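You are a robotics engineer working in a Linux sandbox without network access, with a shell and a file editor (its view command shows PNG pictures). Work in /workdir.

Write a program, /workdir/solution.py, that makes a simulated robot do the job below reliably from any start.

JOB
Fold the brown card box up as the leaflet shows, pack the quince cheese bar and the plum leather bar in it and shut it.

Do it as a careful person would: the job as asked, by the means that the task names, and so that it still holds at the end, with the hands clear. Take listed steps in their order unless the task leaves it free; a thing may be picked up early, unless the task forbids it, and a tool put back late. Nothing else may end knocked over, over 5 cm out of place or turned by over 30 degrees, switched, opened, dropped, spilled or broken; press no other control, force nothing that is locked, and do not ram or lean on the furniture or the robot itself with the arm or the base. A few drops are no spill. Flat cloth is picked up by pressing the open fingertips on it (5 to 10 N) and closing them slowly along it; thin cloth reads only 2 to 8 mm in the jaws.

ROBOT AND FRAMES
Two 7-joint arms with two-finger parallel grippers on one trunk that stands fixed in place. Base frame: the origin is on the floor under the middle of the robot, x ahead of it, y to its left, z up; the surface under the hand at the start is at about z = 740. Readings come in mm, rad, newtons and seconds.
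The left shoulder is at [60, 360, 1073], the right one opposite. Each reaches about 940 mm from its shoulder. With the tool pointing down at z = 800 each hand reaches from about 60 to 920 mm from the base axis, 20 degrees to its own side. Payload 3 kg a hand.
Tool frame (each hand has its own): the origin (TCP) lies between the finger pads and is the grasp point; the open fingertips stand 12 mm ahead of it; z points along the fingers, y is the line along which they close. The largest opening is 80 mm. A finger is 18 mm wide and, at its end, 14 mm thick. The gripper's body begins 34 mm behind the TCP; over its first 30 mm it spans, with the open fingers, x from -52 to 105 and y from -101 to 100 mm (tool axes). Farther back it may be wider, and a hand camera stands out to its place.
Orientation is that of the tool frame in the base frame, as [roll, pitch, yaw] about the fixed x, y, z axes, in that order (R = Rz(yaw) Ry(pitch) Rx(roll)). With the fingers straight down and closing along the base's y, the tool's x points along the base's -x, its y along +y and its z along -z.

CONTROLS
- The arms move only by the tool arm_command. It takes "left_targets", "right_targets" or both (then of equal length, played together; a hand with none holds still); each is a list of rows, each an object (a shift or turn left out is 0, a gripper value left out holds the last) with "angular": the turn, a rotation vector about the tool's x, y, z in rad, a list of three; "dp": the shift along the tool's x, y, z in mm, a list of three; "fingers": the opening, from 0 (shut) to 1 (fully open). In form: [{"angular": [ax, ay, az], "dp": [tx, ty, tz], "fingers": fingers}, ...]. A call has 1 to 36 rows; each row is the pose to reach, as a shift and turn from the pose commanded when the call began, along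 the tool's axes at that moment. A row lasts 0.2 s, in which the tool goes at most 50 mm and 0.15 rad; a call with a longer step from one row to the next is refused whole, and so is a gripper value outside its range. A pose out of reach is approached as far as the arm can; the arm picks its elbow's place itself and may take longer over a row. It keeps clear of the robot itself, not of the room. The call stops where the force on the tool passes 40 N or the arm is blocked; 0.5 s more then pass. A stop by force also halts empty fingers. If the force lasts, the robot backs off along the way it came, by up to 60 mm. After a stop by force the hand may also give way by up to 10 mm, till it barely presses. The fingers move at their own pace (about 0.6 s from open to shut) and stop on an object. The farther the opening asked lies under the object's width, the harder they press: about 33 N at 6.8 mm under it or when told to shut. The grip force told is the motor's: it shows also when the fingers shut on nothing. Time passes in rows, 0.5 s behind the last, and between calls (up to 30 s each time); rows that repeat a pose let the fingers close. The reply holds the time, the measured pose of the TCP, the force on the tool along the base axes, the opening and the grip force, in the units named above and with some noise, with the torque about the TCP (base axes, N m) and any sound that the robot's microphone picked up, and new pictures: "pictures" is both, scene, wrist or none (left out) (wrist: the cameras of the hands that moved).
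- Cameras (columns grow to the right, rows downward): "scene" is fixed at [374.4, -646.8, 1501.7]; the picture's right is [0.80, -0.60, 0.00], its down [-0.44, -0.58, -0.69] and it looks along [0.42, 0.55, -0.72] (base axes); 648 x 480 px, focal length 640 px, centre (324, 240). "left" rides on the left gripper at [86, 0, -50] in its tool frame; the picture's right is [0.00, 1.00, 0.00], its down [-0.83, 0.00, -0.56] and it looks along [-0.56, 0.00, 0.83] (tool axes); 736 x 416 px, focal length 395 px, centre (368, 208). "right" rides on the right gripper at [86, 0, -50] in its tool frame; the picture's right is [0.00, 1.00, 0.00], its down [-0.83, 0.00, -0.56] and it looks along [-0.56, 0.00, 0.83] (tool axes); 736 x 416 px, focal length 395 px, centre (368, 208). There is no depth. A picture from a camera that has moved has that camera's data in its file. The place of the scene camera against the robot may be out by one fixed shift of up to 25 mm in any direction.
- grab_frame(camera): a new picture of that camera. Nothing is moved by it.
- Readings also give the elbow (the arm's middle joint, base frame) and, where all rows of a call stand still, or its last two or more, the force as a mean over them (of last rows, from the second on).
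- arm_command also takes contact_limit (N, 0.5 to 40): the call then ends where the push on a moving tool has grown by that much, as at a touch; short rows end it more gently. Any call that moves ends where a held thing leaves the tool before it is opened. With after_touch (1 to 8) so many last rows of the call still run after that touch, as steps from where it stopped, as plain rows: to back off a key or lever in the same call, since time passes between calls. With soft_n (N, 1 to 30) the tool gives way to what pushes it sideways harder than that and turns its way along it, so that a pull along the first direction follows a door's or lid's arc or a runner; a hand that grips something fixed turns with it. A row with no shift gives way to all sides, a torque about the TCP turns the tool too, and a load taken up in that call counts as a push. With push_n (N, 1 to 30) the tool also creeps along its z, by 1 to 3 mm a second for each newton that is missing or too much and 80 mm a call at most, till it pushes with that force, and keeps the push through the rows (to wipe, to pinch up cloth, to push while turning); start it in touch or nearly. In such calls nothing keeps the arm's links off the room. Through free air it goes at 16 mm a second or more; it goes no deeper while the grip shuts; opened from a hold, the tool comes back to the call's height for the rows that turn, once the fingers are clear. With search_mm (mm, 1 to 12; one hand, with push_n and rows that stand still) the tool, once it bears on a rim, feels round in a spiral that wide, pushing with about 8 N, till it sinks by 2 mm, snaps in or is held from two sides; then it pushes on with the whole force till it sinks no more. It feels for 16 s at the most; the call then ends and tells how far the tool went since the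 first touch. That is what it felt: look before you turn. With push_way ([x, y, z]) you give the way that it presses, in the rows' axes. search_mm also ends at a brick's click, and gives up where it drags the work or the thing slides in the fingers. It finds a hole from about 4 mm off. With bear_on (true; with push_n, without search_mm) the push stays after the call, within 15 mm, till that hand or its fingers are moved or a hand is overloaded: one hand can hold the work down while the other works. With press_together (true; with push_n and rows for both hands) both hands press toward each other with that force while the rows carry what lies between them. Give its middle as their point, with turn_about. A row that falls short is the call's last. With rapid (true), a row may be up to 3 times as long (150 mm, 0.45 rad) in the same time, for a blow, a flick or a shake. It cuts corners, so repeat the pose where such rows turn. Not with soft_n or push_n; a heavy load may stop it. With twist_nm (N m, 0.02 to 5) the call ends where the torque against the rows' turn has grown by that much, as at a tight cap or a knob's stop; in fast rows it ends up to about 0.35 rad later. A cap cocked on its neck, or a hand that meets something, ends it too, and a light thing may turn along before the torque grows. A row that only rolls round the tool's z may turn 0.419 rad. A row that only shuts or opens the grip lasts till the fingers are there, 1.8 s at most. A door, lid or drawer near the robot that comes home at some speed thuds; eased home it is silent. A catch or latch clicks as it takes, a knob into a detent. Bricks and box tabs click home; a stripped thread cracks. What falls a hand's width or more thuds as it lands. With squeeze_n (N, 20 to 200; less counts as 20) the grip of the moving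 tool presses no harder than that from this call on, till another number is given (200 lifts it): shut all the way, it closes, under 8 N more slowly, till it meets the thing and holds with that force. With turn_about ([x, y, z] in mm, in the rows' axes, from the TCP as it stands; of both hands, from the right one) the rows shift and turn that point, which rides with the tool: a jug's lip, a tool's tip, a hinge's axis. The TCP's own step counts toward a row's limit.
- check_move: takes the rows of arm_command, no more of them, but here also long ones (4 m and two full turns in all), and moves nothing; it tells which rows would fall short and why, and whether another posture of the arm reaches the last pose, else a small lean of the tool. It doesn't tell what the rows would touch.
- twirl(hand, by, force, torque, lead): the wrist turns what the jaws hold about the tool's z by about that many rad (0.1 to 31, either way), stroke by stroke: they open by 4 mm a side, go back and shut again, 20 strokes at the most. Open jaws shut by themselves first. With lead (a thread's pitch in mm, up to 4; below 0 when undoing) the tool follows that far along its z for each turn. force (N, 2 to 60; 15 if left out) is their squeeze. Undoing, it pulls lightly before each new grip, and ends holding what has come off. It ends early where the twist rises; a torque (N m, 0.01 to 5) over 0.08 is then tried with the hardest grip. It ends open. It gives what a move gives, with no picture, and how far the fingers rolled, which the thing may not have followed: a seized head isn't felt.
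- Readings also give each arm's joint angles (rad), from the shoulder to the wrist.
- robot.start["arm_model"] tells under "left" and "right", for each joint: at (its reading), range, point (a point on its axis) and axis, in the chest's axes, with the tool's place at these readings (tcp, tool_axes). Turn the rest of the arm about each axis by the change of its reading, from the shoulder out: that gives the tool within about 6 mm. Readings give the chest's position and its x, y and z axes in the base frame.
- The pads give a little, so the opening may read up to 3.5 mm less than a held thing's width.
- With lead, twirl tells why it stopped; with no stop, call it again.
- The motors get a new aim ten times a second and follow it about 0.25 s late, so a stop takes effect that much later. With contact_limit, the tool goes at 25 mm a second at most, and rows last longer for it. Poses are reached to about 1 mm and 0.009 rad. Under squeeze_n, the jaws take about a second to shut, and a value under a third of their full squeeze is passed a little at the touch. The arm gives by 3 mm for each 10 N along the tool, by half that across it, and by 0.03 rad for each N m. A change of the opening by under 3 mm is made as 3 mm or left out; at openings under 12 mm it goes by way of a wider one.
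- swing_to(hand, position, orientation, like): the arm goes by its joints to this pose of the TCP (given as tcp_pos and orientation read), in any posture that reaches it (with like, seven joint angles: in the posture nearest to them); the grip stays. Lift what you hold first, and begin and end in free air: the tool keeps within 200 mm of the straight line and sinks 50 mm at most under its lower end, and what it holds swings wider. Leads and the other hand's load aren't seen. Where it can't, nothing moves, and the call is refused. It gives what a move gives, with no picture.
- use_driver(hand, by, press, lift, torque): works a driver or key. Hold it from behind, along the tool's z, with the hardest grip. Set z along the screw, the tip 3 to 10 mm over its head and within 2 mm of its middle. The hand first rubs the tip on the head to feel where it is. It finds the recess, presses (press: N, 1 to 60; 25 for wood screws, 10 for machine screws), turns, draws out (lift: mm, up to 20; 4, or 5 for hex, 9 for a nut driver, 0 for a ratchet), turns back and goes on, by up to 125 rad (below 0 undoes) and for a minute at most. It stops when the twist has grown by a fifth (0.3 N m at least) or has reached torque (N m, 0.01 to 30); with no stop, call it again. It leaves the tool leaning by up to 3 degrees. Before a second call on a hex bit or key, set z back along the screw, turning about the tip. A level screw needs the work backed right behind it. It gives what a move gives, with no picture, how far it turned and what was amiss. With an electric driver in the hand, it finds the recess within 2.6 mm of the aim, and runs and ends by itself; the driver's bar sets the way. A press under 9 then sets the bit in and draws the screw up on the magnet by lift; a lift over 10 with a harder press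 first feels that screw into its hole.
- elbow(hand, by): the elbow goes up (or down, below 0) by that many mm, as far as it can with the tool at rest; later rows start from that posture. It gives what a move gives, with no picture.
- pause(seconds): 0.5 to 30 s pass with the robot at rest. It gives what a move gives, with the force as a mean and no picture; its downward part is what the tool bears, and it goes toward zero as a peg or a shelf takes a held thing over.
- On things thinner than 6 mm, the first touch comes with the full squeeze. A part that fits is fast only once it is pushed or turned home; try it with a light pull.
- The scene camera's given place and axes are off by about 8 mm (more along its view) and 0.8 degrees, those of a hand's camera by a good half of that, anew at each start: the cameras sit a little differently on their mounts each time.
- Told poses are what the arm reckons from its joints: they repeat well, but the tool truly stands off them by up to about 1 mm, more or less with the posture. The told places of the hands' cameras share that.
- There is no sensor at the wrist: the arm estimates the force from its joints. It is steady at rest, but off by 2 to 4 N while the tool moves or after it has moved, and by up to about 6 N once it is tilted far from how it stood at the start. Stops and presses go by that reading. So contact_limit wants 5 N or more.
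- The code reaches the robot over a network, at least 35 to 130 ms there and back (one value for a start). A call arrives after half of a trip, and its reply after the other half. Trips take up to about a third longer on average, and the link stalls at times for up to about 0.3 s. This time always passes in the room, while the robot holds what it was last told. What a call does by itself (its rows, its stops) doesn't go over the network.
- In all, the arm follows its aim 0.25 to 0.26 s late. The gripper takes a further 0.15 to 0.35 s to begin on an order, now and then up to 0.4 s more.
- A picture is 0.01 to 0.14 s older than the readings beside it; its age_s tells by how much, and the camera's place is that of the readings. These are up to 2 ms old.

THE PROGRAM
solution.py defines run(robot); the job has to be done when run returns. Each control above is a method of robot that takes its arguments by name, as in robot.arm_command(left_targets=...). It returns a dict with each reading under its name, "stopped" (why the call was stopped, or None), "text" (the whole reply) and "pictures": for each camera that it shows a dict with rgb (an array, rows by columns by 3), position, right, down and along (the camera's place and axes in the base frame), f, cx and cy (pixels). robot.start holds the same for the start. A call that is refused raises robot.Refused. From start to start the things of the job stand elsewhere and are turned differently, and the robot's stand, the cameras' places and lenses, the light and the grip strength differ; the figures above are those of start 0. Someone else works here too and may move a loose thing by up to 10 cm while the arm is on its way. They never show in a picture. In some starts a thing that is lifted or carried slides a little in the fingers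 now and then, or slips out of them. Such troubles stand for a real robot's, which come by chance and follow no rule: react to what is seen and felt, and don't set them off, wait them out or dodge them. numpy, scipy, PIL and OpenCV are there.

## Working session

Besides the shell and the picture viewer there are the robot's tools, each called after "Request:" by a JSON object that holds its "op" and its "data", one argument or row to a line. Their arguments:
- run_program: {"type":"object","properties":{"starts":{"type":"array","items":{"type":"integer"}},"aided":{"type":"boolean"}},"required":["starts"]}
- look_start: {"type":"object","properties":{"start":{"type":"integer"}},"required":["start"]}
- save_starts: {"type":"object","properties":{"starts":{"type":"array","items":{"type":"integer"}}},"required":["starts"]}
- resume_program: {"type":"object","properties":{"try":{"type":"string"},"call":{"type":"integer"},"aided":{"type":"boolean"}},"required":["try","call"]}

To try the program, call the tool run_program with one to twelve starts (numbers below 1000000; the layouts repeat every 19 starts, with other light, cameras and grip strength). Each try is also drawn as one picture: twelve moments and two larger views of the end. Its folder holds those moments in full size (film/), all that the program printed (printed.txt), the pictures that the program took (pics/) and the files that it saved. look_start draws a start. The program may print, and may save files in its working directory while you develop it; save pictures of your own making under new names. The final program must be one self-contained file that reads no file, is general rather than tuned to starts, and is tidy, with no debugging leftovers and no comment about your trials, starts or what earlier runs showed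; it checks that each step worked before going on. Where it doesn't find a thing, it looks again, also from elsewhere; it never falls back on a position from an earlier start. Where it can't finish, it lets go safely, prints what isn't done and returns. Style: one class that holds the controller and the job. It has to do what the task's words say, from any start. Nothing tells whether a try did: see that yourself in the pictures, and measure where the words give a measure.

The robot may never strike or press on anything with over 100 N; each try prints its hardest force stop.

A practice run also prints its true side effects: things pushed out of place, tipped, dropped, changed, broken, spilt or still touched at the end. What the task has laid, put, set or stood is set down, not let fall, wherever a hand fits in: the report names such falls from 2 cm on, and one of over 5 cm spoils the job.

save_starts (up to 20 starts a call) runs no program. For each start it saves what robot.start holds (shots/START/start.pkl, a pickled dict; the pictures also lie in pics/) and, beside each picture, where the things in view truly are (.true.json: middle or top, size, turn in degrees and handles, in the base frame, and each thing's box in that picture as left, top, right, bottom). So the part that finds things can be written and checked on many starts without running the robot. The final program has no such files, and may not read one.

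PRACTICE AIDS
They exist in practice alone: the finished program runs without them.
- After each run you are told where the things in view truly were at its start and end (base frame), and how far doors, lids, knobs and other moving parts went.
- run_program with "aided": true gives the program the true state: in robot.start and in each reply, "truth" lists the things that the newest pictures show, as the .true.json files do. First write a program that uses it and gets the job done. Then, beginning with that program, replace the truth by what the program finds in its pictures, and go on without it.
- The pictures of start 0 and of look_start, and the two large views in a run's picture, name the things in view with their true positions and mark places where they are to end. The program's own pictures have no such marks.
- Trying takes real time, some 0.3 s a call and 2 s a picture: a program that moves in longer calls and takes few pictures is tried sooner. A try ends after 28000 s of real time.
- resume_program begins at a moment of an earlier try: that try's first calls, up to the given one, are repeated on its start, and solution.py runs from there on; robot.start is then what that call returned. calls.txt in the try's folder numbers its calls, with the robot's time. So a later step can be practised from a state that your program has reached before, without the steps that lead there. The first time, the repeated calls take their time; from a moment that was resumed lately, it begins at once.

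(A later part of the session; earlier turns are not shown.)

```bash
cd /workdir; for s in 17 13 7; do echo == $s; awk '/front wall raised/{f=1} f' runs/042_start$s/trace.txt | awk '/lid lie flat/{exit} {print}' | sed -E 's/ e[-+]-=[0-9-]+//g' | cut -c1-175 | sed -n '3,62p' | head -$([ $s = 17 ] && echo 62 || echo 40); done
```

```text
== 17
  look 161 r t334 sh0.90 (62 -59 -180.0) front=27 err x-2.7 y1.4 yaw0.0 front-0.8
    c162 t338 l[633, 71, 969] o80.0 F[0, 0, 0] s-=80 e-+=83 front=28 s+=80 e++=84 box[636.0, -60.0, 742.0, 0.0]
  look 163 l t338 sh0.96 (64 -59 -179.9)  err x-0.8 y1.0 yaw0.1
    c164 t339 l[634, 31, 812] o80.0 F[1, 0, -1] s-=80 e-+=83 front=28 s+=80 e++=84 box[636.0, -60.0, 742.0, 0.0]
    c165 t341 l[635, 31, 800] o78.7 F[-1, 0, 8] s-=80 e-+=83 front=28 s+=82 e++=84 box[636.0, -60.0, 741.0, 0.0]
    c166 t343 l[635, 30, 793] o59.3 F[0, -1, 9] s-=90 e-+=83 front=19 s+=91 e++=85 box[636.0, -60.0, 741.0, 0.0]
  look 167 r t343 sh0.90 (62 -58 -180.0)  err x-2.8 y1.6 yaw0.0
    c168 t347 r[634, -304, 779] o50.0 F[1, 0, 1] s-=90 e-+=84 front=19 s+=91 e++=86 box[636.0, -60.0, 741.0, 0.0]
    c169 t350 r[633, -188, 828] o49.8 F[2, -4, 2] s-=92 e-+=89 front=77 inner=5 top=6 s+=92 e++=89 box[637.0, -46.0, 741.0, 0.0]
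    c170 t352 r[634, -131, 800] o43.0 F[-1, -6, 7] s-=92 e-+=90 front=90 inner=12 top=67 s+=92 e++=90 box[637.0, -44.0, 741.0, 0.0]
    c171 t354 r[633, -127, 767] o34.0 F[0, 2, 5] s-=92 e-+=90 front=89 inner=61 top=98 s+=92 e++=90 box[637.0, -45.0, 741.0, 0.0]
    c172 t355 r[632, -133, 767] o22.6 F[0, 1, 7] s-=92 e-+=90 front=89 inner=62 top=97 s+=92 e++=90 box[637.0, -56.0, 741.0, 0.0]
    c173 t356 r[633, -135, 767] o21.2 F[2, -1, 6] s-=92 e-+=90 front=89 inner=68 top=92 s+=92 e++=90 box[637.0, -57.0, 741.0, 1.0]
    c174 t358 r[633, -137, 768] o18.2 F[-1, 0, 5] s-=92 e-+=90 front=89 inner=79 top=85 s+=92 e++=90 box[637.0, -58.0, 741.0, 0.0]
    c175 t358 r[632, -139, 768] o16.4 F[2, 3, 4] s-=92 e-+=90 front=89 inner=88 top=80 s+=92 e++=90 box[637.0, -58.0, 741.0, 0.0]
    c176 t359 r[632, -140, 768] o16.4 F[0, 2, 4] s-=92 e-+=90 front=89 inner=89 top=79 s+=92 e++=90 box[637.0, -59.0, 741.0, 0.0]
    c177 t360 r[633, -141, 769] o16.0 F[-1, 3, 5] s-=92 e-+=90 front=89 inner=89 top=79 s+=92 e++=90 box[637.0, -59.0, 741.0, 0.0]
    c178 t361 r[633, -141, 769] o13.6 F[0, -2, 7] s-=92 e-+=90 front=89 inner=100 top=72 s+=92 e++=90 box[637.0, -60.0, 741.0, 0.0]
    c179 t362 r[633, -141, 769] o13.3 F[-3, -9, 9] s-=92 e-+=90 front=90 inner=102 top=70 s+=92 e++=90 box[637.0, -60.0, 741.0, 0.0]
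    c180 t363 r[633, -141, 768] o10.4 F[-2, -7, 5] s-=92 e-+=90 front=90 inner=108 top=70 s+=92 e++=90 box[637.0, -58.0, 741.0, 0.0]
    c181 t364 r[633, -142, 768] o10.9 F[1, 0, 5] s-=92 e-+=90 front=90 inner=110 top=70 s+=92 e++=90 box[637.0, -58.0, 741.0, 0.0]
    c182 t365 r[633, -142, 768] o12.1 F[-1, 2, 5] s-=92 e-+=90 front=90 inner=111 top=70 s+=92 e++=90 box[637.0, -59.0, 741.0, 0.0]
    c183 t366 r[633, -142, 768] o10.3 F[4, 2, 2] s-=92 e-+=90 front=90 inner=110 top=70 s+=92 e++=90 box[637.0, -59.0, 741.0, 0.0]
    c184 t366 r[633, -142, 767] o9.4 F[1, -2, 3] s-=92 e-+=90 front=90 inner=110 top=70 s+=92 e++=90 box[637.0, -59.0, 741.0, 0.0]
    c185 t368 r[633, -142, 766] o40.3 F[1, -3, 1] s-=92 e-+=90 front=90 inner=108 top=70 s+=92 e++=90 box[637.0, -59.0, 741.0, 0.0]
    c186 t369 r[633, -142, 826] o40.3 F[-1, -1, 1] s-=92 e-+=90 front=90 inner=108 top=70 s+=92 e++=90 box[637.0, -59.0, 741.0, 0.0]
    c187 t370 r[633, -141, 810] o0.0 F[0, -3, 0] s-=92 e-+=90 front=90 inner=108 top=70 s+=92 e++=90 box[637.0, -59.0, 741.0, 0.0]
    c188 t372 r[634, -141, 805] o0.0 F[-4, -3, 12] s-=92 e-+=90 front=90 inner=108 top=71 s+=92 e++=90 box[637.0, -59.0, 741.0, 0.0]
    c189 t373 r[634, -141, 805] o0.0 F[-6, -4, 16] s-=92 e-+=90 front=90 inner=107 top=72 s+=92 e++=90 box[637.0, -59.0, 741.0, 0.0]
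    c190 t374 r[634, -141, 805] o0.0 F[-9, -5, 23] s-=92 e-+=90 front=90 inner=106 top=72 s+=92 e++=90 box[637.0, -59.0, 741.0, 0.0]
    c191 t374 r[633, -142, 826] o0.0 F[-1, -2, 2] s-=92 e-+=90 front=90 inner=107 top=72 s+=92 e++=90 box[637.0, -59.0, 741.0, 0.0]
    c192 t376 r[683, -142, 810] o0.0 F[2, -2, 3] s-=92 e-+=90 front=90 inner=107 top=72 s+=92 e++=90 box[637.0, -59.0, 741.0, 0.0]
    c193 t377 r[683, -142, 805] o0.0 F[-4, -6, 14] s-=92 e-+=90 front=90 inner=107 top=72 s+=92 e++=90 box[637.0, -59.0, 741.0, 0.0]
    c194 t378 r[683, -142, 805] o0.0 F[-4, -6, 18] s-=92 e-+=90 front=90 inner=107 top=72 s+=92 e++=90 box[637.0, -59.0, 741.0, 0.0]
    c195 t379 r[684, -142, 805] o0.0 F[-7, -7, 23] s-=92 e-+=90 front=90 inner=106 top=72 s+=92 e++=90 box[637.0, -59.0, 741.0, 0.0]
    c196 t380 r[683, -142, 826] o0.0 F[3, -1, 1] s-=92 e-+=90 front=90 inner=107 top=72 s+=92 e++=90 box[637.0, -59.0, 741.0, 0.0]
    c197 t382 r[583, -142, 809] o0.0 F[2, -2, 1] s-=92 e-+=90 front=90 inner=107 top=72 s+=92 e++=90 box[637.0, -59.0, 741.0, 0.0]
    c198 t383 r[583, -142, 805] o0.0 F[-6, -5, 14] s-=92 e-+=90 front=90 inner=107 top=72 s+=92 e++=90 box[637.0, -59.0, 741.0, 0.0]
    c199 t384 r[583, -142, 805] o0.0 F[-6, -5, 18] s-=92 e-+=90 front=90 inner=107 top=72 s+=92 e++=90 box[637.0, -59.0, 741.0, 0.0]
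    c200 t385 r[583, -142, 804] o0.0 F[-10, -6, 25] s-=92 e-+=90 front=90 inner=106 top=72 s+=92 e++=90 box[637.0, -59.0, 741.0, 0.0]
    c201 t386 r[582, -142, 826] o0.0 F[2, -1, 0] s-=92 e-+=90 front=90 inner=107 top=72 s+=92 e++=90 box[637.0, -59.0, 741.0, 0.0]
    c202 t389 l[634, 49, 844] o65.6 F[-1, -1, -2] s-=88 e-+=90 front=90 inner=105 top=74 s+=89 e++=90 box[637.0, -60.0, 742.0, 0.0]
    c203 t391 r[583, -142, 888] o40.0 F[1, -1, -1] s-=88 e-+=90 front=90 inner=105 top=74 s+=89 e++=90 box[637.0, -60.0, 742.0, 0.0]
    c204 t394 l[541, 421, 1000] o79.6 F[-1, 1, 0] s-=88 e-+=90 front=90 inner=105 top=74 s+=89 e++=90 box[637.0, -60.0, 742.0, 0.0]
    c205 t398 r[634, -188, 970] o80.0 F[-2, -1, 0] s-=88 e-+=90 front=90 inner=105 top=74 s+=89 e++=90 box[637.0, -60.0, 742.0, 0.0]
  look 206 r t398 sh0.94 (63 -58 -180.0) front=90 err x-3.0 y1.7 yaw0.0 front0.2
ok c206 t398 front wall locked | front=90 top=74 inner=105 s-=88 e-+=90 s+=89 e++=90
    c207 t400 r[539, -420, 999] o80.0 F[1, -2, 1] s-=88 e-+=90 front=90 inner=105 top=74 s+=89 e++=90 box[637.0, -60.0, 742.0, 0.0]
    c208 t402 l[635, 186, 970] o79.6 F[-1, 1, -1] s-=88 e-+=90 front=90 inner=105 top=74 s+=89 e++=90 box[637.0, -60.0, 742.0, 0.0]
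  look 209 l t402 sh0.96 (64 -58 -180.0) back=-0 err x-2.4 y1.7 yaw0.0 back-0.2
    c210 t406 l[637, -141, 775] o39.6 F[0, 0, -1] s-=88 e-+=90 front=90 inner=105 top=74 s+=89 e++=90 box[637.0, -60.0, 742.0, 0.0]
    c211 t408 l[637, -141, 775] o9.4 F[0, -1, -2] s-=88 e-+=90 front=90 inner=106 top=74 s+=88 e++=90 box[637.0, -57.0, 742.0, 0.0]
    c212 t410 l[635, 69, 912] o9.4 F[-2, 0, -3] s-=89 back=89 e-+=90 front=90 inner=106 top=75 s+=89 e++=90 box[636.0, 36.0, 828.0, 0.0]
    c213 t412  s-=89 back=89 e-+=90 front=90 inner=106 top=74 s+=89 e++=90 box[636.0, 37.0, 828.0, 0.0]
    c214 t415 l[638, -141, 776] o9.4 F[0, -1, 1] s-=88 back=31 e-+=90 front=90 inner=107 top=73 s+=88 e++=90 box[638.0, -57.0, 742.0, 0.0]
    c215 t417 l[637, -141, 834] o40.4 F[0, 0, -1] s-=88 back=31 e-+=90 front=90 inner=106 top=73 s+=88 e++=90 box[637.0, -58.0, 741.0, 0.0]
    c216 t421 l[635, 186, 970] o80.0 F[1, -1, 0] s-=88 back=31 e-+=90 front=90 inner=106 top=73 s+=88 e++=90 box[637.0, -58.0, 741.0, 0.0]
  look 217 l t421 sh1.00 (64 -57 179.7) back=30 err x-2.4 y1.1 yaw-0.3 back-1.1
ok c217 t421 back wall raised | back=31
  look 218 l t421 sh0.99 (64 -57 179.7) back=30 err x-2.4 y1.1 yaw-0.3 back-1.1
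== 13
  look 147 r t317 sh0.92 (62 -60 179.5) front=28 err x-2.0 y-0.1 yaw-0.5 front-0.5
    c148 t321 l[633, 68, 971] o79.8 F[-1, 3, 0] s-=80 e-+=83 front=29 s+=80 e++=84 box[633.0, -60.0, 742.0, 0.0]
  look 149 l t321 sh0.94 (63 -60 179.5)  err x-1.3 y0.1 yaw-0.5
    c150 t322 l[632, 31, 812] o79.8 F[0, 2, 2] s-=80 e-+=83 front=29 s+=80 e++=84 box[633.0, -60.0, 742.0, 0.0]
    c151 t324 l[633, 30, 801] o79.2 F[-4, 4, 12] s-=79 e-+=83 front=29 s+=82 e++=84 box[633.0, -60.0, 741.0, 0.0]
    c152 t326 l[634, 30, 794] o61.1 F[-4, 2, 16] s-=86 e-+=83 front=29 s+=88 e++=84 box[633.0, -60.0, 741.0, 0.0]
  look 153 r t326 sh0.92 (62 -60 179.5)  err x-1.7 y-0.3 yaw-0.5
    c154 t330 r[629, -301, 790] o50.0 F[2, -1, 0] s-=86 e-+=83 front=29 s+=88 e++=84 box[633.0, -60.0, 741.0, 0.0]
    c155 t332 r[630, -189, 828] o50.0 F[1, -3, -2] s-=87 e-+=89 front=85 s+=88 top=6 inner=5 e++=89 box[633.0, -60.0, 742.0, 0.0]
    c156 t335 r[632, -132, 799] o43.3 F[2, -4, 3] s-=87 e-+=94 front=91 s+=88 top=73 inner=12 e++=91 box[634.0, -59.0, 741.0, 0.0]
    c157 t338 r[632, -131, 767] o32.5 F[1, -1, 6] s-=89 e-+=92 front=90 s+=89 top=91 inner=56 e++=90 box[634.0, -59.0, 741.0, 0.0]
    c158 t339 r[631, -138, 767] o20.6 F[2, 1, 3] s-=89 e-+=90 front=90 s+=89 top=86 inner=76 e++=90 box[633.0, -60.0, 741.0, -1.0]
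    c159 t340 r[631, -141, 768] o9.2 F[-1, -5, 5] s-=90 e-+=90 front=90 s+=91 top=70 inner=110 e++=90 box[633.0, -58.0, 741.0, -1.0]
    c160 t341 r[631, -143, 766] o40.3 F[0, 2, 1] s-=90 e-+=90 front=88 s+=91 top=70 inner=90 e++=90 box[633.0, -58.0, 741.0, -1.0]
    c161 t342 r[631, -144, 826] o40.1 F[1, 0, 0] s-=91 e-+=88 front=51 s+=92 top=48 inner=56 e++=88 box[633.0, -61.0, 742.0, -1.0]
    c162 t344 r[631, -143, 810] o0.0 F[0, 0, 2] s-=91 e-+=88 front=46 s+=92 top=54 inner=63 e++=88 box[633.0, -61.0, 741.0, -1.0]
    c163 t345 r[631, -143, 804] o0.0 F[-5, -1, 12] s-=91 e-+=88 front=45 s+=92 top=56 inner=68 e++=88 box[633.0, -61.0, 741.0, -1.0]
    c164 t346 r[631, -143, 803] o0.0 F[-5, -2, 16] s-=91 e-+=89 front=45 s+=92 top=56 inner=68 e++=89 box[633.0, -61.0, 741.0, -1.0]
    c165 t347 r[631, -142, 803] o0.0 F[-6, -2, 20] s-=91 e-+=91 front=45 s+=92 top=56 inner=68 e++=90 box[633.0, -61.0, 741.0, -1.0]
    c166 t348 r[631, -144, 827] o0.0 F[1, 0, 0] s-=92 e-+=88 front=45 s+=92 top=48 inner=56 e++=88 box[633.0, -61.0, 741.0, -1.0]
    c167 t350 r[681, -143, 811] o0.0 F[0, 0, 2] s-=92 e-+=88 front=39 s+=92 top=54 inner=65 e++=88 box[633.0, -61.0, 741.0, -1.0]
    c168 t351 r[681, -144, 804] o0.0 F[-4, -1, 10] s-=92 e-+=88 front=36 s+=92 top=57 inner=70 e++=88 box[633.0, -61.0, 741.0, -1.0]
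    c169 t352 r[681, -143, 804] o0.0 F[-7, -2, 16] s-=92 e-+=89 front=36 s+=92 top=57 inner=70 e++=89 box[633.0, -61.0, 741.0, -1.0]
    c170 t353 r[682, -143, 804] o0.0 F[-9, -2, 20] s-=92 e-+=91 front=36 s+=92 top=57 inner=70 e++=91 box[633.0, -62.0, 741.0, 0.0]
    c171 t354 r[680, -144, 826] o0.0 F[1, 0, 0] s-=92 e-+=88 front=40 s+=92 top=48 inner=56 e++=88 box[633.0, -62.0, 741.0, -1.0]
    c172 t356 r[581, -142, 810] o0.0 F[1, 0, 2] s-=92 e-+=88 front=32 s+=92 top=54 inner=66 e++=88 box[633.0, -62.0, 741.0, -1.0]
    c173 t357 r[581, -142, 801] o0.0 F[0, 0, 6] s-=92 e-+=88 front=27 s+=92 top=58 inner=73 e++=88 box[633.0, -62.0, 741.0, -1.0]
    c174 t358 r[581, -142, 801] o0.0 F[-2, 0, 11] s-=92 e-+=89 front=27 s+=92 top=58 inner=73 e++=88 box[633.0, -62.0, 741.0, -1.0]
    c175 t359 r[581, -142, 800] o0.0 F[-4, -2, 16] s-=92 e-+=89 front=27 s+=92 top=58 inner=73 e++=88 box[633.0, -62.0, 741.0, -1.0]
    c176 t360 r[581, -143, 826] o0.0 F[1, 0, 0] s-=92 e-+=88 front=40 s+=92 top=48 inner=56 e++=88 box[633.0, -62.0, 741.0, -1.0]
    c177 t363 l[632, 49, 844] o67.4 F[0, 2, 1] s-=80 e-+=84 front=40 s+=80 top=48 inner=56 e++=84 box[633.0, -62.0, 741.0, -1.0]
    c178 t365 r[581, -142, 887] o39.9 F[2, -1, -1] s-=80 e-+=84 front=40 s+=80 top=48 inner=56 e++=84 box[633.0, -62.0, 741.0, -1.0]
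    c179 t368 l[541, 421, 999] o79.6 F[-1, 2, 1] s-=80 e-+=84 front=40 s+=80 top=48 inner=56 e++=84 box[633.0, -62.0, 741.0, -1.0]
    c180 t372 r[630, -189, 970] o80.0 F[1, 1, -2] s-=80 e-+=84 front=40 s+=80 top=48 inner=56 e++=84 box[633.0, -62.0, 741.0, -1.0]
  look 181 r t372 sh0.73 (62 -63 179.2) front=39 err x-2.3 y-0.7 yaw0.2 front-0.5
    c182 t376 l[634, 66, 969] o79.6 F[-1, 2, -1] s-=80 e-+=84 front=40 s+=80 top=48 inner=56 e++=84 box[633.0, -62.0, 741.0, -1.0]
  look 183 l t376 sh0.59 (63 -63 179.1)  err x-1.2 y-0.6 yaw0.1 BAD
    c184 t378 l[633, 116, 1030] o79.6 F[0, 0, 0] s-=80 e-+=84 front=40 s+=80 top=48 inner=56 e++=84 box[633.0, -62.0, 741.0, -1.0]
  look 185 l t378 sh0.75 (63 -65 179.3)  err x-1.1 y-2.6 yaw0.3
    c186 t380 l[632, 25, 812] o79.6 F[0, 1, 3] s-=80 e-+=84 front=40 s+=80 top=48 inner=56 e++=84 box[633.0, -62.0, 741.0, -1.0]
== 7
  look 167 r t351 sh0.90 (67 -59 -179.4) front=28 err x1.0 y1.1 yaw0.6 front-0.7
    c168 t354 l[587, 70, 970] o79.9 F[0, -2, -1] s-=82 e-+=84 front=28 s+=82 e++=84 box[588.0, -60.0, 742.0, 0.0]
  look 169 l t354 sh0.93 (66 -59 -179.4)  err x0.0 y0.7 yaw0.6
    c170 t356 l[588, 32, 811] o79.9 F[0, 0, 0] s-=82 e-+=84 front=28 s+=82 e++=84 box[588.0, -60.0, 742.0, 0.0]
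    c171 t358 l[589, 32, 800] o79.0 F[-1, 1, 9] s-=83 e-+=84 front=28 s+=84 e++=84 box[588.0, -60.0, 741.0, 0.0]
    c172 t359 l[589, 31, 793] o61.5 F[-3, 1, 14] s-=90 e-+=84 front=25 s+=90 e++=84 box[588.0, -60.0, 741.0, 0.0]
  look 173 r t359 sh0.87 (67 -59 -179.3)  err x1.2 y0.5 yaw0.7
    c174 t364 r[591, -305, 784] o50.0 F[-1, -1, -2] s-=90 e-+=84 front=24 s+=90 e++=84 box[589.0, -60.0, 741.0, 0.0]
    c175 t366 r[590, -190, 828] o49.8 F[0, -3, -1] s-=90 e-+=89 front=82 s+=90 top=6 inner=5 e++=89 box[590.0, -55.0, 741.0, 0.0]
    c176 t369 r[590, -131, 799] o43.0 F[1, -2, 1] s-=90 e-+=90 front=90 s+=90 top=75 inner=10 e++=90 box[590.0, -55.0, 741.0, 0.0]
    c177 t371 r[589, -130, 766] o30.9 F[0, 0, 2] s-=90 e-+=90 front=90 s+=90 top=98 inner=52 e++=90 box[589.0, -56.0, 741.0, 0.0]
    c178 t372 r[589, -136, 766] o22.5 F[0, 3, 1] s-=91 e-+=90 front=89 s+=91 top=95 inner=64 e++=90 box[589.0, -58.0, 741.0, 0.0]
    c179 t374 r[589, -139, 768] o13.2 F[-1, -6, 5] s-=92 e-+=90 front=90 s+=92 top=70 inner=102 e++=90 box[590.0, -58.0, 741.0, 0.0]
    c180 t375 r[589, -140, 767] o9.5 F[1, 2, 2] s-=92 e-+=90 front=90 s+=92 top=70 inner=110 e++=90 box[590.0, -56.0, 741.0, 0.0]
    c181 t376 r[589, -141, 767] o10.6 F[0, 4, -1] s-=92 e-+=90 front=90 s+=92 top=69 inner=111 e++=90 box[589.0, -57.0, 741.0, 0.0]
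    c182 t376 r[588, -143, 767] o11.8 F[-3, 2, 0] s-=92 e-+=90 front=90 s+=92 top=69 inner=111 e++=90 box[589.0, -59.0, 741.0, 0.0]
    c183 t377 r[588, -143, 767] o10.1 F[0, 1, -1] s-=92 e-+=90 front=90 s+=92 top=70 inner=110 e++=90 box[589.0, -60.0, 741.0, 0.0]
    c184 t378 r[589, -144, 767] o9.2 F[-2, -1, 1] s-=92 e-+=90 front=90 s+=92 top=70 inner=110 e++=90 box[589.0, -60.0, 741.0, 1.0]
    c185 t379 r[590, -144, 767] o40.3 F[2, 0, 0] s-=92 e-+=90 front=88 s+=92 top=69 inner=88 e++=90 box[589.0, -60.0, 741.0, 1.0]
    c186 t380 r[589, -144, 826] o40.2 F[-2, -2, -2] s-=92 e-+=90 front=87 s+=92 top=68 inner=80 e++=90 box[589.0, -60.0, 742.0, 1.0]
    c187 t382 r[590, -143, 811] o0.0 F[-2, 0, 0] s-=92 e-+=90 front=87 s+=92 top=68 inner=77 e++=90 box[589.0, -60.0, 742.0, 1.0]
    c188 t383 r[590, -143, 805] o0.0 F[-2, -2, 10] s-=92 e-+=90 front=86 s+=92 top=71 inner=70 e++=90 box[589.0, -60.0, 741.0, 1.0]
    c189 t384 r[590, -142, 804] o0.0 F[-5, -4, 15] s-=92 e-+=90 front=86 s+=92 top=78 inner=63 e++=90 box[589.0, -60.0, 741.0, 1.0]
    c190 t385 r[590, -142, 804] o0.0 F[-6, -3, 20] s-=92 e-+=90 front=86 s+=92 top=80 inner=60 e++=90 box[589.0, -60.0, 741.0, 1.0]
    c191 t386 r[590, -144, 826] o0.0 F[0, -3, -2] s-=92 e-+=90 front=86 s+=92 top=74 inner=62 e++=90 box[589.0, -60.0, 742.0, 1.0]
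    c192 t388 r[640, -143, 811] o0.0 F[0, -1, 1] s-=92 e-+=90 front=86 s+=92 top=71 inner=62 e++=90 box[589.0, -60.0, 741.0, 1.0]
    c193 t389 r[639, -143, 805] o0.0 F[-4, -2, 12] s-=92 e-+=90 front=86 s+=92 top=72 inner=61 e++=90 box[589.0, -60.0, 741.0, 1.0]
    c194 t390 r[639, -143, 805] o0.0 F[-5, -2, 15] s-=92 e-+=90 front=86 s+=92 top=75 inner=58 e++=90 box[589.0, -60.0, 741.0, 1.0]
    c195 t391 r[639, -142, 804] o0.0 F[-7, -3, 18] s-=92 e-+=90 front=86 s+=92 top=82 inner=54 e++=90 box[589.0, -60.0, 741.0, 1.0]
    c196 t392 r[639, -143, 827] o0.0 F[0, -1, -2] s-=92 e-+=90 front=86 s+=92 top=72 inner=59 e++=90 box[589.0, -60.0, 742.0, 1.0]
    c197 t394 r[540, -144, 811] o0.0 F[2, -2, -2] s-=92 e-+=90 front=86 s+=92 top=69 inner=60 e++=90 box[589.0, -60.0, 741.0, 1.0]
    c198 t395 r[539, -144, 805] o0.0 F[-6, -5, 12] s-=92 e-+=90 front=86 s+=92 top=69 inner=59 e++=90 box[589.0, -60.0, 741.0, 1.0]
    c199 t396 r[539, -144, 804] o0.0 F[-7, -4, 16] s-=92 e-+=90 front=86 s+=92 top=77 inner=55 e++=90 box[589.0, -60.0, 741.0, 1.0]
    c200 t397 r[539, -144, 804] o0.0 F[-8, -3, 20] s-=92 e-+=90 front=86 s+=92 top=81 inner=52 e++=90 box[589.0, -60.0, 741.0, 1.0]
    c201 t398 r[540, -144, 827] o0.0 F[0, -2, -1] s-=92 e-+=90 front=85 s+=92 top=70 inner=58 e++=90 box[589.0, -60.0, 742.0, 1.0]
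    c202 t401 l[588, 50, 843] o64.7 F[0, 1, -1] s-=82 e-+=84 front=51 s+=82 top=52 inner=58 e++=84 box[589.0, -60.0, 742.0, 1.0]
    c203 t403 r[540, -144, 888] o40.0 F[0, -2, -3] s-=82 e-+=84 front=51 s+=82 top=52 inner=58 e++=84 box[589.0, -60.0, 742.0, 1.0]
    c204 t406 l[541, 421, 1000] o79.7 F[1, -1, -1] s-=82 e-+=84 front=51 s+=82 top=52 inner=58 e++=84 box[589.0, -60.0, 742.0, 1.0]
    c205 t410 r[591, -189, 970] o79.9 F[0, -1, -2] s-=82 e-+=84 front=51 s+=82 top=52 inner=58 e++=84 box[589.0, -60.0, 742.0, 1.0]
  look 206 r t410 sh0.82 (68 -60 -179.4) front=50 err x1.4 y0.2 yaw-0.4 front-0.6
```

```bash
cd /workdir && sed -n 140,150p runs/042_start13/calls.txt | cut -c1-120; grep -E "c14[2-6] |look 14" runs/042_start13/trace.txt | cut -c1-100; for s in 9 3 13 14; do echo == $s; awk '/front wall raised/{f=1} f' runs/041_start$s/trace.txt | awk '/front wall locked/{exit} {print}' | sed -E 's/ e[-+]-=[0-9-]+//g' | cut -c1-175 | grep -v look| tail -8|head -6; done; for s in 14 15 6; do echo == $s; awk '/front wall raised/{f=1} f' runs/042_start$s/trace.txt | sed -E 's/ e[-+]-=[0-9-]+//g' | cut -c1-175 | sed -n '5,30p'; done
```

```text
140 304.6 s arm_command
141 307.2 s pause
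142 309.2 s arm_command
143 314.1 s arm_command
144 315.8 s arm_command
145 315.9 s grab_frame
146 317.4 s arm_command
147 317.5 s grab_frame
148 320.6 s arm_command
149 320.7 s grab_frame
150 322.5 s arm_command
    c142 t309 r[540, -177, 759] o20.2 F[1, 1, -1] e--=84 s-=80 e-+=83 e+-=84 front=29 s+=80 e++=84 b
    c143 t314 r[528, -181, 884] o36.1 F[1, 0, -1] e--=84 s-=80 e-+=83 e+-=84 front=29 s+=80 e++=84 b
    c144 t316 r[630, -216, 970] o80.0 F[0, -1, 0] e--=84 s-=80 e-+=83 e+-=84 front=29 s+=80 e++=84 b
  look 145 r t316 sh0.95 (62 -60 179.6) front=28 err x-2.1 y0.1 yaw-0.4 front-0.6
ok c145 t316 front wall raised | front=29
    c146 t317 r[630, -188, 971] o80.0 F[0, 0, -1] e--=84 s-=80 e-+=83 e+-=84 front=29 s+=80 e++=84 b
  look 147 r t317 sh0.92 (62 -60 179.5) front=28 err x-2.0 y-0.1 yaw-0.5 front-0.5
  look 149 l t321 sh0.94 (63 -60 179.5)  err x-1.3 y0.1 yaw-0.5
== 9
    c187 t380 r[588, -135, 767] o22.0 F[-1, 7, 3] s-=90 e-+=90 front=89 top=94 s+=90 inner=66 e++=90 box[591.0, -58.0, 741.0, 0.0]
    c188 t381 r[588, -140, 768] o9.1 F[-1, 0, 4] s-=92 e-+=90 front=90 top=72 s+=91 inner=109 e++=90 box[592.0, -57.0, 741.0, 0.0]
    c189 t382 r[588, -140, 768] o9.1 F[-4, 7, 12] s-=92 e-+=90 front=90 top=72 s+=91 inner=108 e++=90 box[592.0, -57.0, 741.0, 0.0]
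    c190 t383 r[588, -144, 766] o40.3 F[0, 1, 0] s-=92 e-+=90 front=90 top=74 s+=91 inner=105 e++=90 box[591.0, -57.0, 741.0, 0.0]
    c191 t385 r[588, -144, 886] o40.3 F[-1, 0, -2] s-=92 e-+=90 front=90 top=74 s+=91 inner=105 e++=90 box[591.0, -57.0, 741.0, 0.0]
    c192 t386 l[590, 30, 847] o59.7 F[0, 0, -4] s-=91 e-+=90 front=90 top=75 s+=89 inner=104 e++=90 box[591.0, -57.0, 742.0, 0.0]
== 3
    c235 t437 r[583, -144, 766] o10.3 F[2, 2, 0] e-+=90 inner=109 top=71 front=90 s-=92 s+=91 e++=90 box[588.0, -61.0, 741.0, -1.0]
    c236 t438 r[583, -145, 766] o9.1 F[-1, -3, 0] e-+=90 inner=109 top=71 front=90 s-=92 s+=91 e++=90 box[588.0, -61.0, 742.0, -1.0]
    c237 t439 r[583, -144, 766] o9.1 F[-4, -4, 9] e-+=90 inner=109 top=71 front=90 s-=92 s+=91 e++=90 box[588.0, -61.0, 741.0, -1.0]
    c238 t440 r[583, -144, 766] o40.3 F[1, 0, -1] e-+=90 inner=108 top=71 front=90 s-=92 s+=91 e++=90 box[588.0, -61.0, 741.0, -1.0]
    c239 t441 r[582, -144, 886] o40.3 F[0, 0, -1] e-+=90 inner=108 top=71 front=90 s-=92 s+=92 e++=90 box[588.0, -61.0, 741.0, -1.0]
    c240 t443 l[590, 30, 846] o59.7 F[1, 0, -1] e-+=90 inner=108 top=71 front=90 s-=92 s+=90 e++=90 box[588.0, -62.0, 741.0, -1.0]
== 13
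    c183 t385 r[632, -142, 767] o10.1 F[1, 1, 3] s-=92 e-+=90 front=90 s+=92 top=71 inner=109 e++=90 box[634.0, -59.0, 741.0, 0.0]
    c184 t386 r[632, -142, 767] o9.2 F[0, 0, 2] s-=92 e-+=90 front=90 s+=92 top=71 inner=109 e++=90 box[634.0, -59.0, 741.0, 0.0]
    c185 t387 r[632, -142, 767] o9.2 F[-3, -1, 11] s-=92 e-+=90 front=90 s+=92 top=72 inner=109 e++=90 box[634.0, -59.0, 741.0, 0.0]
    c186 t388 r[632, -142, 766] o40.1 F[1, 0, 0] s-=92 e-+=90 front=90 s+=92 top=71 inner=108 e++=90 box[634.0, -59.0, 742.0, 0.0]
    c187 t389 r[632, -142, 886] o40.1 F[1, -1, -1] s-=92 e-+=90 front=90 s+=92 top=71 inner=108 e++=90 box[634.0, -59.0, 741.0, 0.0]
    c188 t390 l[632, 32, 846] o60.9 F[0, 1, 0] s-=92 e-+=90 front=90 s+=92 top=71 inner=108 e++=90 box[634.0, -60.0, 741.0, 0.0]
== 14
    c164 t345 r[586, -136, 766] o21.7 F[2, 1, 3] s-=91 e-+=90 front=89 top=91 inner=70 s+=90 e++=90 box[586.0, -58.0, 742.0, 0.0]
    c165 t347 r[586, -140, 766] o9.2 F[-3, -6, 6] s-=92 e-+=90 front=90 top=71 inner=109 s+=91 e++=90 box[586.0, -57.0, 741.0, 0.0]
    c166 t348 r[586, -140, 766] o9.2 F[-1, 2, 12] s-=92 e-+=90 front=90 top=71 inner=109 s+=91 e++=90 box[586.0, -57.0, 741.0, 0.0]
    c167 t349 r[586, -143, 766] o40.2 F[1, 0, 2] s-=92 e-+=90 front=90 top=70 inner=109 s+=91 e++=90 box[586.0, -57.0, 741.0, 0.0]
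    c168 t350 r[585, -143, 885] o40.2 F[1, 1, 1] s-=92 e-+=90 front=90 top=70 inner=108 s+=91 e++=90 box[586.0, -57.0, 741.0, 0.0]
    c169 t352 l[585, 32, 847] o59.9 F[-1, -1, -3] s-=91 e-+=90 front=90 top=70 inner=108 s+=89 e++=90 box[585.0, -57.0, 741.0, 0.0]
== 14
  look 155 l t331 sh0.94 (66 -58 179.4)  err x0.7 y-0.2 yaw0.4
    c156 t333 l[588, 32, 812] o80.0 F[0, -1, -1] s-=81 e-+=83 front=28 s+=81 e++=84 box[586.0, -58.0, 742.0, -1.0]
    c157 t334 l[589, 32, 800] o79.2 F[-2, 0, 6] s-=81 e-+=83 front=28 s+=82 e++=84 box[586.0, -58.0, 741.0, -1.0]
    c158 t336 l[590, 32, 793] o61.6 F[-4, 1, 10] s-=89 e-+=83 front=27 s+=88 e++=84 box[586.0, -58.0, 741.0, -1.0]
  look 159 r t336 sh0.91 (65 -59 179.3)  err x0.3 y-1.0 yaw0.3
    c160 t340 r[584, -302, 789] o49.7 F[-1, -2, 0] s-=89 e-+=84 front=27 s+=88 e++=84 box[587.0, -58.0, 741.0, -1.0]
    c161 t342 r[585, -189, 829] o49.7 F[1, -5, 2] s-=90 e-+=89 front=82 top=6 inner=5 s+=88 e++=89 box[588.0, -54.0, 741.0, -1.0]
    c162 t345 r[586, -132, 798] o43.6 F[3, -5, 4] s-=90 e-+=90 front=91 top=74 inner=11 s+=88 e++=90 box[588.0, -54.0, 741.0, -1.0]
    c163 t347 r[586, -130, 767] o33.1 F[2, 1, 7] s-=90 e-+=90 front=90 top=98 inner=51 s+=90 e++=90 box[588.0, -55.0, 741.0, -1.0]
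    c164 t348 r[586, -137, 766] o21.8 F[2, 3, 4] s-=91 e-+=90 front=89 top=92 inner=69 s+=90 e++=90 box[588.0, -59.0, 742.0, -1.0]
    c165 t350 r[586, -139, 767] o15.0 F[5, -1, 3] s-=92 e-+=90 front=90 top=73 inner=97 s+=92 e++=90 box[588.0, -58.0, 742.0, -1.0]
    c166 t352 r[585, -141, 766] o10.7 F[1, 1, 2] s-=92 e-+=90 front=90 top=70 inner=107 s+=92 e++=90 box[587.0, -58.0, 741.0, -1.0]
    c167 t352 r[585, -142, 766] o10.4 F[2, 4, 0] s-=92 e-+=90 front=90 top=69 inner=111 s+=92 e++=90 box[587.0, -59.0, 742.0, -1.0]
    c168 t353 r[585, -143, 766] o11.7 F[-1, 1, 0] s-=92 e-+=90 front=90 top=68 inner=112 s+=92 e++=90 box[587.0, -60.0, 741.0, -1.0]
    c169 t354 r[585, -144, 766] o10.1 F[3, 1, 2] s-=92 e-+=90 front=90 top=69 inner=111 s+=92 e++=90 box[587.0, -60.0, 741.0, -1.0]
    c170 t355 r[586, -144, 766] o9.2 F[1, -4, 2] s-=92 e-+=90 front=90 top=69 inner=111 s+=92 e++=90 box[587.0, -61.0, 742.0, 0.0]
    c171 t356 r[586, -143, 766] o40.3 F[0, -2, 3] s-=92 e-+=90 front=88 top=68 inner=87 s+=92 e++=90 box[587.0, -61.0, 741.0, -1.0]
    c172 t357 r[585, -144, 825] o40.2 F[2, -1, -1] s-=92 e-+=89 front=52 top=51 inner=62 s+=92 e++=89 box[587.0, -61.0, 744.0, -1.0]
    c173 t358 r[585, -143, 810] o0.0 F[0, -1, 0] s-=92 e-+=89 front=52 top=53 inner=63 s+=92 e++=89 box[587.0, -61.0, 742.0, -1.0]
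    c174 t360 r[586, -143, 803] o0.0 F[-4, -4, 12] s-=92 e-+=89 front=50 top=55 inner=67 s+=92 e++=89 box[587.0, -61.0, 741.0, -1.0]
    c175 t361 r[586, -143, 803] o0.0 F[-6, -5, 15] s-=92 e-+=89 front=51 top=55 inner=68 s+=92 e++=89 box[587.0, -61.0, 741.0, -1.0]
    c176 t362 r[586, -143, 802] o0.0 F[-7, -4, 21] s-=92 e-+=89 front=51 top=53 inner=69 s+=92 e++=89 box[587.0, -61.0, 741.0, -1.0]
    c177 t362 r[585, -143, 826] o0.0 F[1, -2, 0] s-=92 e-+=89 front=51 top=51 inner=62 s+=92 e++=89 box[587.0, -61.0, 742.0, -1.0]
    c178 t364 r[636, -144, 810] o0.0 F[2, -1, 2] s-=92 e-+=89 front=51 top=52 inner=63 s+=92 e++=89 box[587.0, -61.0, 741.0, -1.0]
    c179 t366 r[636, -143, 804] o0.0 F[-1, -2, 11] s-=92 e-+=89 front=50 top=54 inner=69 s+=92 e++=89 box[587.0, -61.0, 741.0, -1.0]
    c180 t366 r[636, -143, 803] o0.0 F[-1, -1, 14] s-=92 e-+=89 front=50 top=52 inner=71 s+=92 e++=89 box[587.0, -61.0, 741.0, -1.0]
== 15
  look 157 l t328 sh0.95 (66 -59 -180.0)  err x-0.3 y1.3 yaw0.0
    c158 t330 l[586, 32, 811] o80.0 F[2, 1, 0] s-=81 e-+=83 front=28 s+=80 e++=84 box[587.0, -60.0, 742.0, 0.0]
    c159 t331 l[587, 32, 800] o79.0 F[0, 0, 10] s-=81 e-+=83 front=28 s+=83 e++=84 box[587.0, -60.0, 741.0, 0.0]
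    c160 t333 l[587, 31, 792] o59.8 F[0, 1, 11] s-=91 e-+=84 front=17 s+=91 e++=84 box[587.0, -60.0, 741.0, 0.0]
  look 161 r t333 sh0.90 (66 -58 179.7)  err x-0.1 y1.6 yaw-0.3
    c162 t337 r[586, -304, 780] o50.0 F[0, 1, 0] s-=91 e-+=84 front=17 s+=91 e++=85 box[587.0, -60.0, 742.0, 0.0]
    c163 t340 r[587, -187, 828] o50.0 F[0, 1, 1] s-=91 e-+=84 front=17 s+=91 e++=85 box[587.0, -59.0, 741.0, 0.0]
    c164 t343 r[586, -129, 797] o43.0 F[1, 1, 2] s-=91 e-+=84 front=18 s+=91 e++=86 box[587.0, -59.0, 741.0, 0.0]
    c165 t345 r[586, -131, 766] o33.0 F[2, 2, 2] s-=91 e-+=84 front=18 s+=91 e++=86 box[587.0, -59.0, 741.0, 0.0]
    c166 t346 r[586, -136, 766] o19.0 F[2, 2, 0] s-=91 e-+=85 front=18 s+=91 e++=86 box[587.0, -59.0, 741.0, 0.0]
    c167 t347 r[586, -137, 766] o0.0 F[2, 2, 0] s-=91 e-+=85 front=19 s+=91 e++=87 box[587.0, -59.0, 741.0, 0.0]
    c168 t348 r[586, -141, 767] o40.0 F[2, 3, 0] s-=91 e-+=85 front=19 s+=91 e++=87 box[587.0, -59.0, 741.0, 0.0]
    c169 t349 r[586, -141, 826] o40.0 F[1, 3, 0] s-=91 e-+=85 front=19 s+=92 e++=87 box[587.0, -59.0, 741.0, 0.0]
    c170 t350 r[586, -141, 811] o0.0 F[1, 0, 1] s-=91 e-+=85 front=20 s+=92 e++=87 box[587.0, -59.0, 741.0, 0.0]
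    c171 t352 r[586, -141, 799] o0.0 F[0, 0, 1] s-=91 e-+=85 front=20 s+=92 e++=88 box[587.0, -59.0, 741.0, 0.0]
    c172 t353 r[586, -141, 797] o0.0 F[1, 1, 2] s-=91 e-+=85 front=20 s+=92 e++=88 box[587.0, -59.0, 741.0, 0.0]
    c173 t354 r[586, -141, 795] o0.0 F[1, 2, 2] s-=91 e-+=85 front=20 s+=92 e++=88 box[587.0, -59.0, 741.0, 0.0]
    c174 t355 r[586, -141, 827] o0.0 F[2, 0, 1] s-=91 e-+=85 front=20 s+=92 e++=88 box[587.0, -59.0, 741.0, 0.0]
    c175 t356 r[636, -141, 810] o0.0 F[1, 2, 3] s-=91 e-+=86 front=20 s+=92 e++=88 box[587.0, -59.0, 741.0, 0.0]
    c176 t358 r[637, -142, 799] o0.0 F[0, 1, 3] s-=91 e-+=86 front=20 s+=92 e++=88 box[587.0, -59.0, 741.0, 0.0]
    c177 t359 r[637, -142, 799] o0.0 F[-2, 0, 8] s-=91 e-+=86 front=20 s+=92 e++=88 box[587.0, -59.0, 741.0, 0.0]
    c178 t360 r[637, -142, 799] o0.0 F[-4, -1, 13] s-=91 e-+=86 front=20 s+=92 e++=88 box[587.0, -59.0, 741.0, 0.0]
    c179 t361 r[636, -142, 828] o0.0 F[2, 1, 1] s-=91 e-+=86 front=20 s+=92 e++=88 box[587.0, -59.0, 741.0, 0.0]
    c180 t362 r[536, -141, 810] o0.0 F[-1, 1, 2] s-=91 e-+=86 front=20 s+=92 e++=88 box[587.0, -59.0, 741.0, 0.0]
    c181 t364 r[536, -141, 799] o0.0 F[2, 3, 1] s-=91 e-+=86 front=20 s+=92 e++=88 box[587.0, -59.0, 741.0, 0.0]
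    c182 t365 r[536, -141, 799] o0.0 F[0, 2, 5] s-=91 e-+=86 front=21 s+=92 e++=88 box[587.0, -59.0, 741.0, 0.0]
== 6
  look 171 l t364 sh0.96 (65 -60 -179.8)  err x-0.0 y0.2 yaw0.2
    c172 t366 l[587, 31, 812] o79.6 F[1, 0, 0] s-=81 e-+=84 s+=81 front=28 e++=84 box[587.0, -60.0, 742.0, 0.0]
    c173 t368 l[587, 30, 800] o78.5 F[-1, 2, 11] s-=81 e-+=84 s+=83 front=28 e++=84 box[587.0, -60.0, 741.0, 0.0]
    c174 t369 l[588, 30, 793] o60.1 F[1, 0, 14] s-=91 e-+=85 s+=91 front=19 e++=85 box[587.0, -60.0, 742.0, 0.0]
  look 175 r t369 sh0.85 (65 -59 -179.8)  err x0.1 y1.0 yaw0.2
    c176 t374 r[589, -306, 780] o49.7 F[1, -1, -2] s-=91 e-+=86 s+=91 front=19 e++=86 box[587.0, -60.0, 742.0, 0.0]
    c177 t376 r[588, -188, 828] o49.4 F[1, -4, 0] s-=92 e-+=89 s+=92 front=78 inner=5 top=7 e++=89 box[588.0, -48.0, 741.0, 0.0]
    c178 t379 r[588, -132, 800] o42.6 F[1, -4, 4] s-=92 e-+=90 s+=92 front=90 inner=14 top=68 e++=90 box[588.0, -48.0, 741.0, 0.0]
    c179 t381 r[587, -129, 767] o33.3 F[2, 1, 2] s-=92 e-+=90 s+=92 front=89 inner=59 top=98 e++=90 box[588.0, -48.0, 741.0, 0.0]
    c180 t382 r[587, -134, 767] o22.9 F[0, 5, 0] s-=92 e-+=90 s+=92 front=89 inner=62 top=97 e++=90 box[587.0, -57.0, 741.0, 0.0]
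  !! 181 stopped in row 1 (left hand): the force on the tool passed its limit at 40 N (the readings are from after the stop); the commanded pose is now the measured one
    c181 t383 r[588, -135, 767] o19.0 F[0, -2, 1] s-=91 e-+=90 s+=91 front=89 inner=79 top=84 e++=90 box[588.0, -56.0, 742.0, 0.0]
    c182 t385 l[588, 47, 851] o65.3 F[0, 1, 1] s-=88 e-+=90 s+=88 front=90 inner=93 top=76 e++=90 box[588.0, -53.0, 742.0, 0.0]
    c183 t387 r[586, -135, 826] o40.0 F[1, 0, -2] back=3 s-=87 lid=3 e-+=89 s+=87 front=80 inner=57 top=60 e++=89 box[587.0, -67.0, 764.0, 0.0]
    c184 t390 l[540, 420, 1004] o80.1 F[1, -3, 1] s-=81 e-+=84 s+=81 front=50 inner=48 top=51 e++=84 box[587.0, -57.0, 742.0, 0.0]
    c185 t394 r[586, -184, 970] o79.8 F[1, 0, -2] s-=81 e-+=84 s+=81 front=50 inner=48 top=51 e++=84 box[587.0, -57.0, 742.0, 0.0]
  look 186 r t394 sh0.54 (65 -56 -179.8) front=60 err x-0.1 y1.4 yaw0.2 front9.6 BAD
    c187 t396 r[588, -238, 1030] o79.8 F[-1, -1, -2] s-=81 e-+=84 s+=81 front=50 inner=48 top=51 e++=84 box[587.0, -57.0, 742.0, 0.0]
  look 188 r t396 sh0.72 (66 -55 -179.9) front=57 err x0.6 y2.4 yaw0.1 front6.5 BAD
    c189 t400 l[588, 74, 970] o80.1 F[1, -1, -1] s-=81 e-+=84 s+=81 front=50 inner=48 top=51 e++=84 box[587.0, -57.0, 742.0, 0.0]
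  look 190 l t400 sh0.73 (65 -57 -179.7)  err x-0.1 y0.2 yaw0.3
    c191 t402 l[587, 34, 811] o80.1 F[0, 1, 1] s-=81 e-+=84 s+=81 front=50 inner=48 top=51 e++=84 box[587.0, -57.0, 742.0, 0.0]
    c192 t403 l[587, 34, 800] o78.8 F[1, 2, 12] s-=82 e-+=84 s+=83 front=50 inner=48 top=51 e++=84 box[587.0, -57.0, 741.0, 0.0]
    c193 t405 l[587, 34, 793] o61.4 F[-1, 2, 14] s-=90 e-+=87 s+=92 front=50 inner=48 top=51 e++=89 box[587.0, -57.0, 741.0, 0.0]
    c194 t407 r[588, -185, 970] o79.8 F[1, -2, -1] s-=90 e-+=87 s+=92 front=50 inner=48 top=51 e++=89 box[587.0, -57.0, 741.0, 0.0]
  look 195 r t407 sh0.47 (67 -72 -179.8)  err x1.5 y-14.5 yaw0.2 BAD
```

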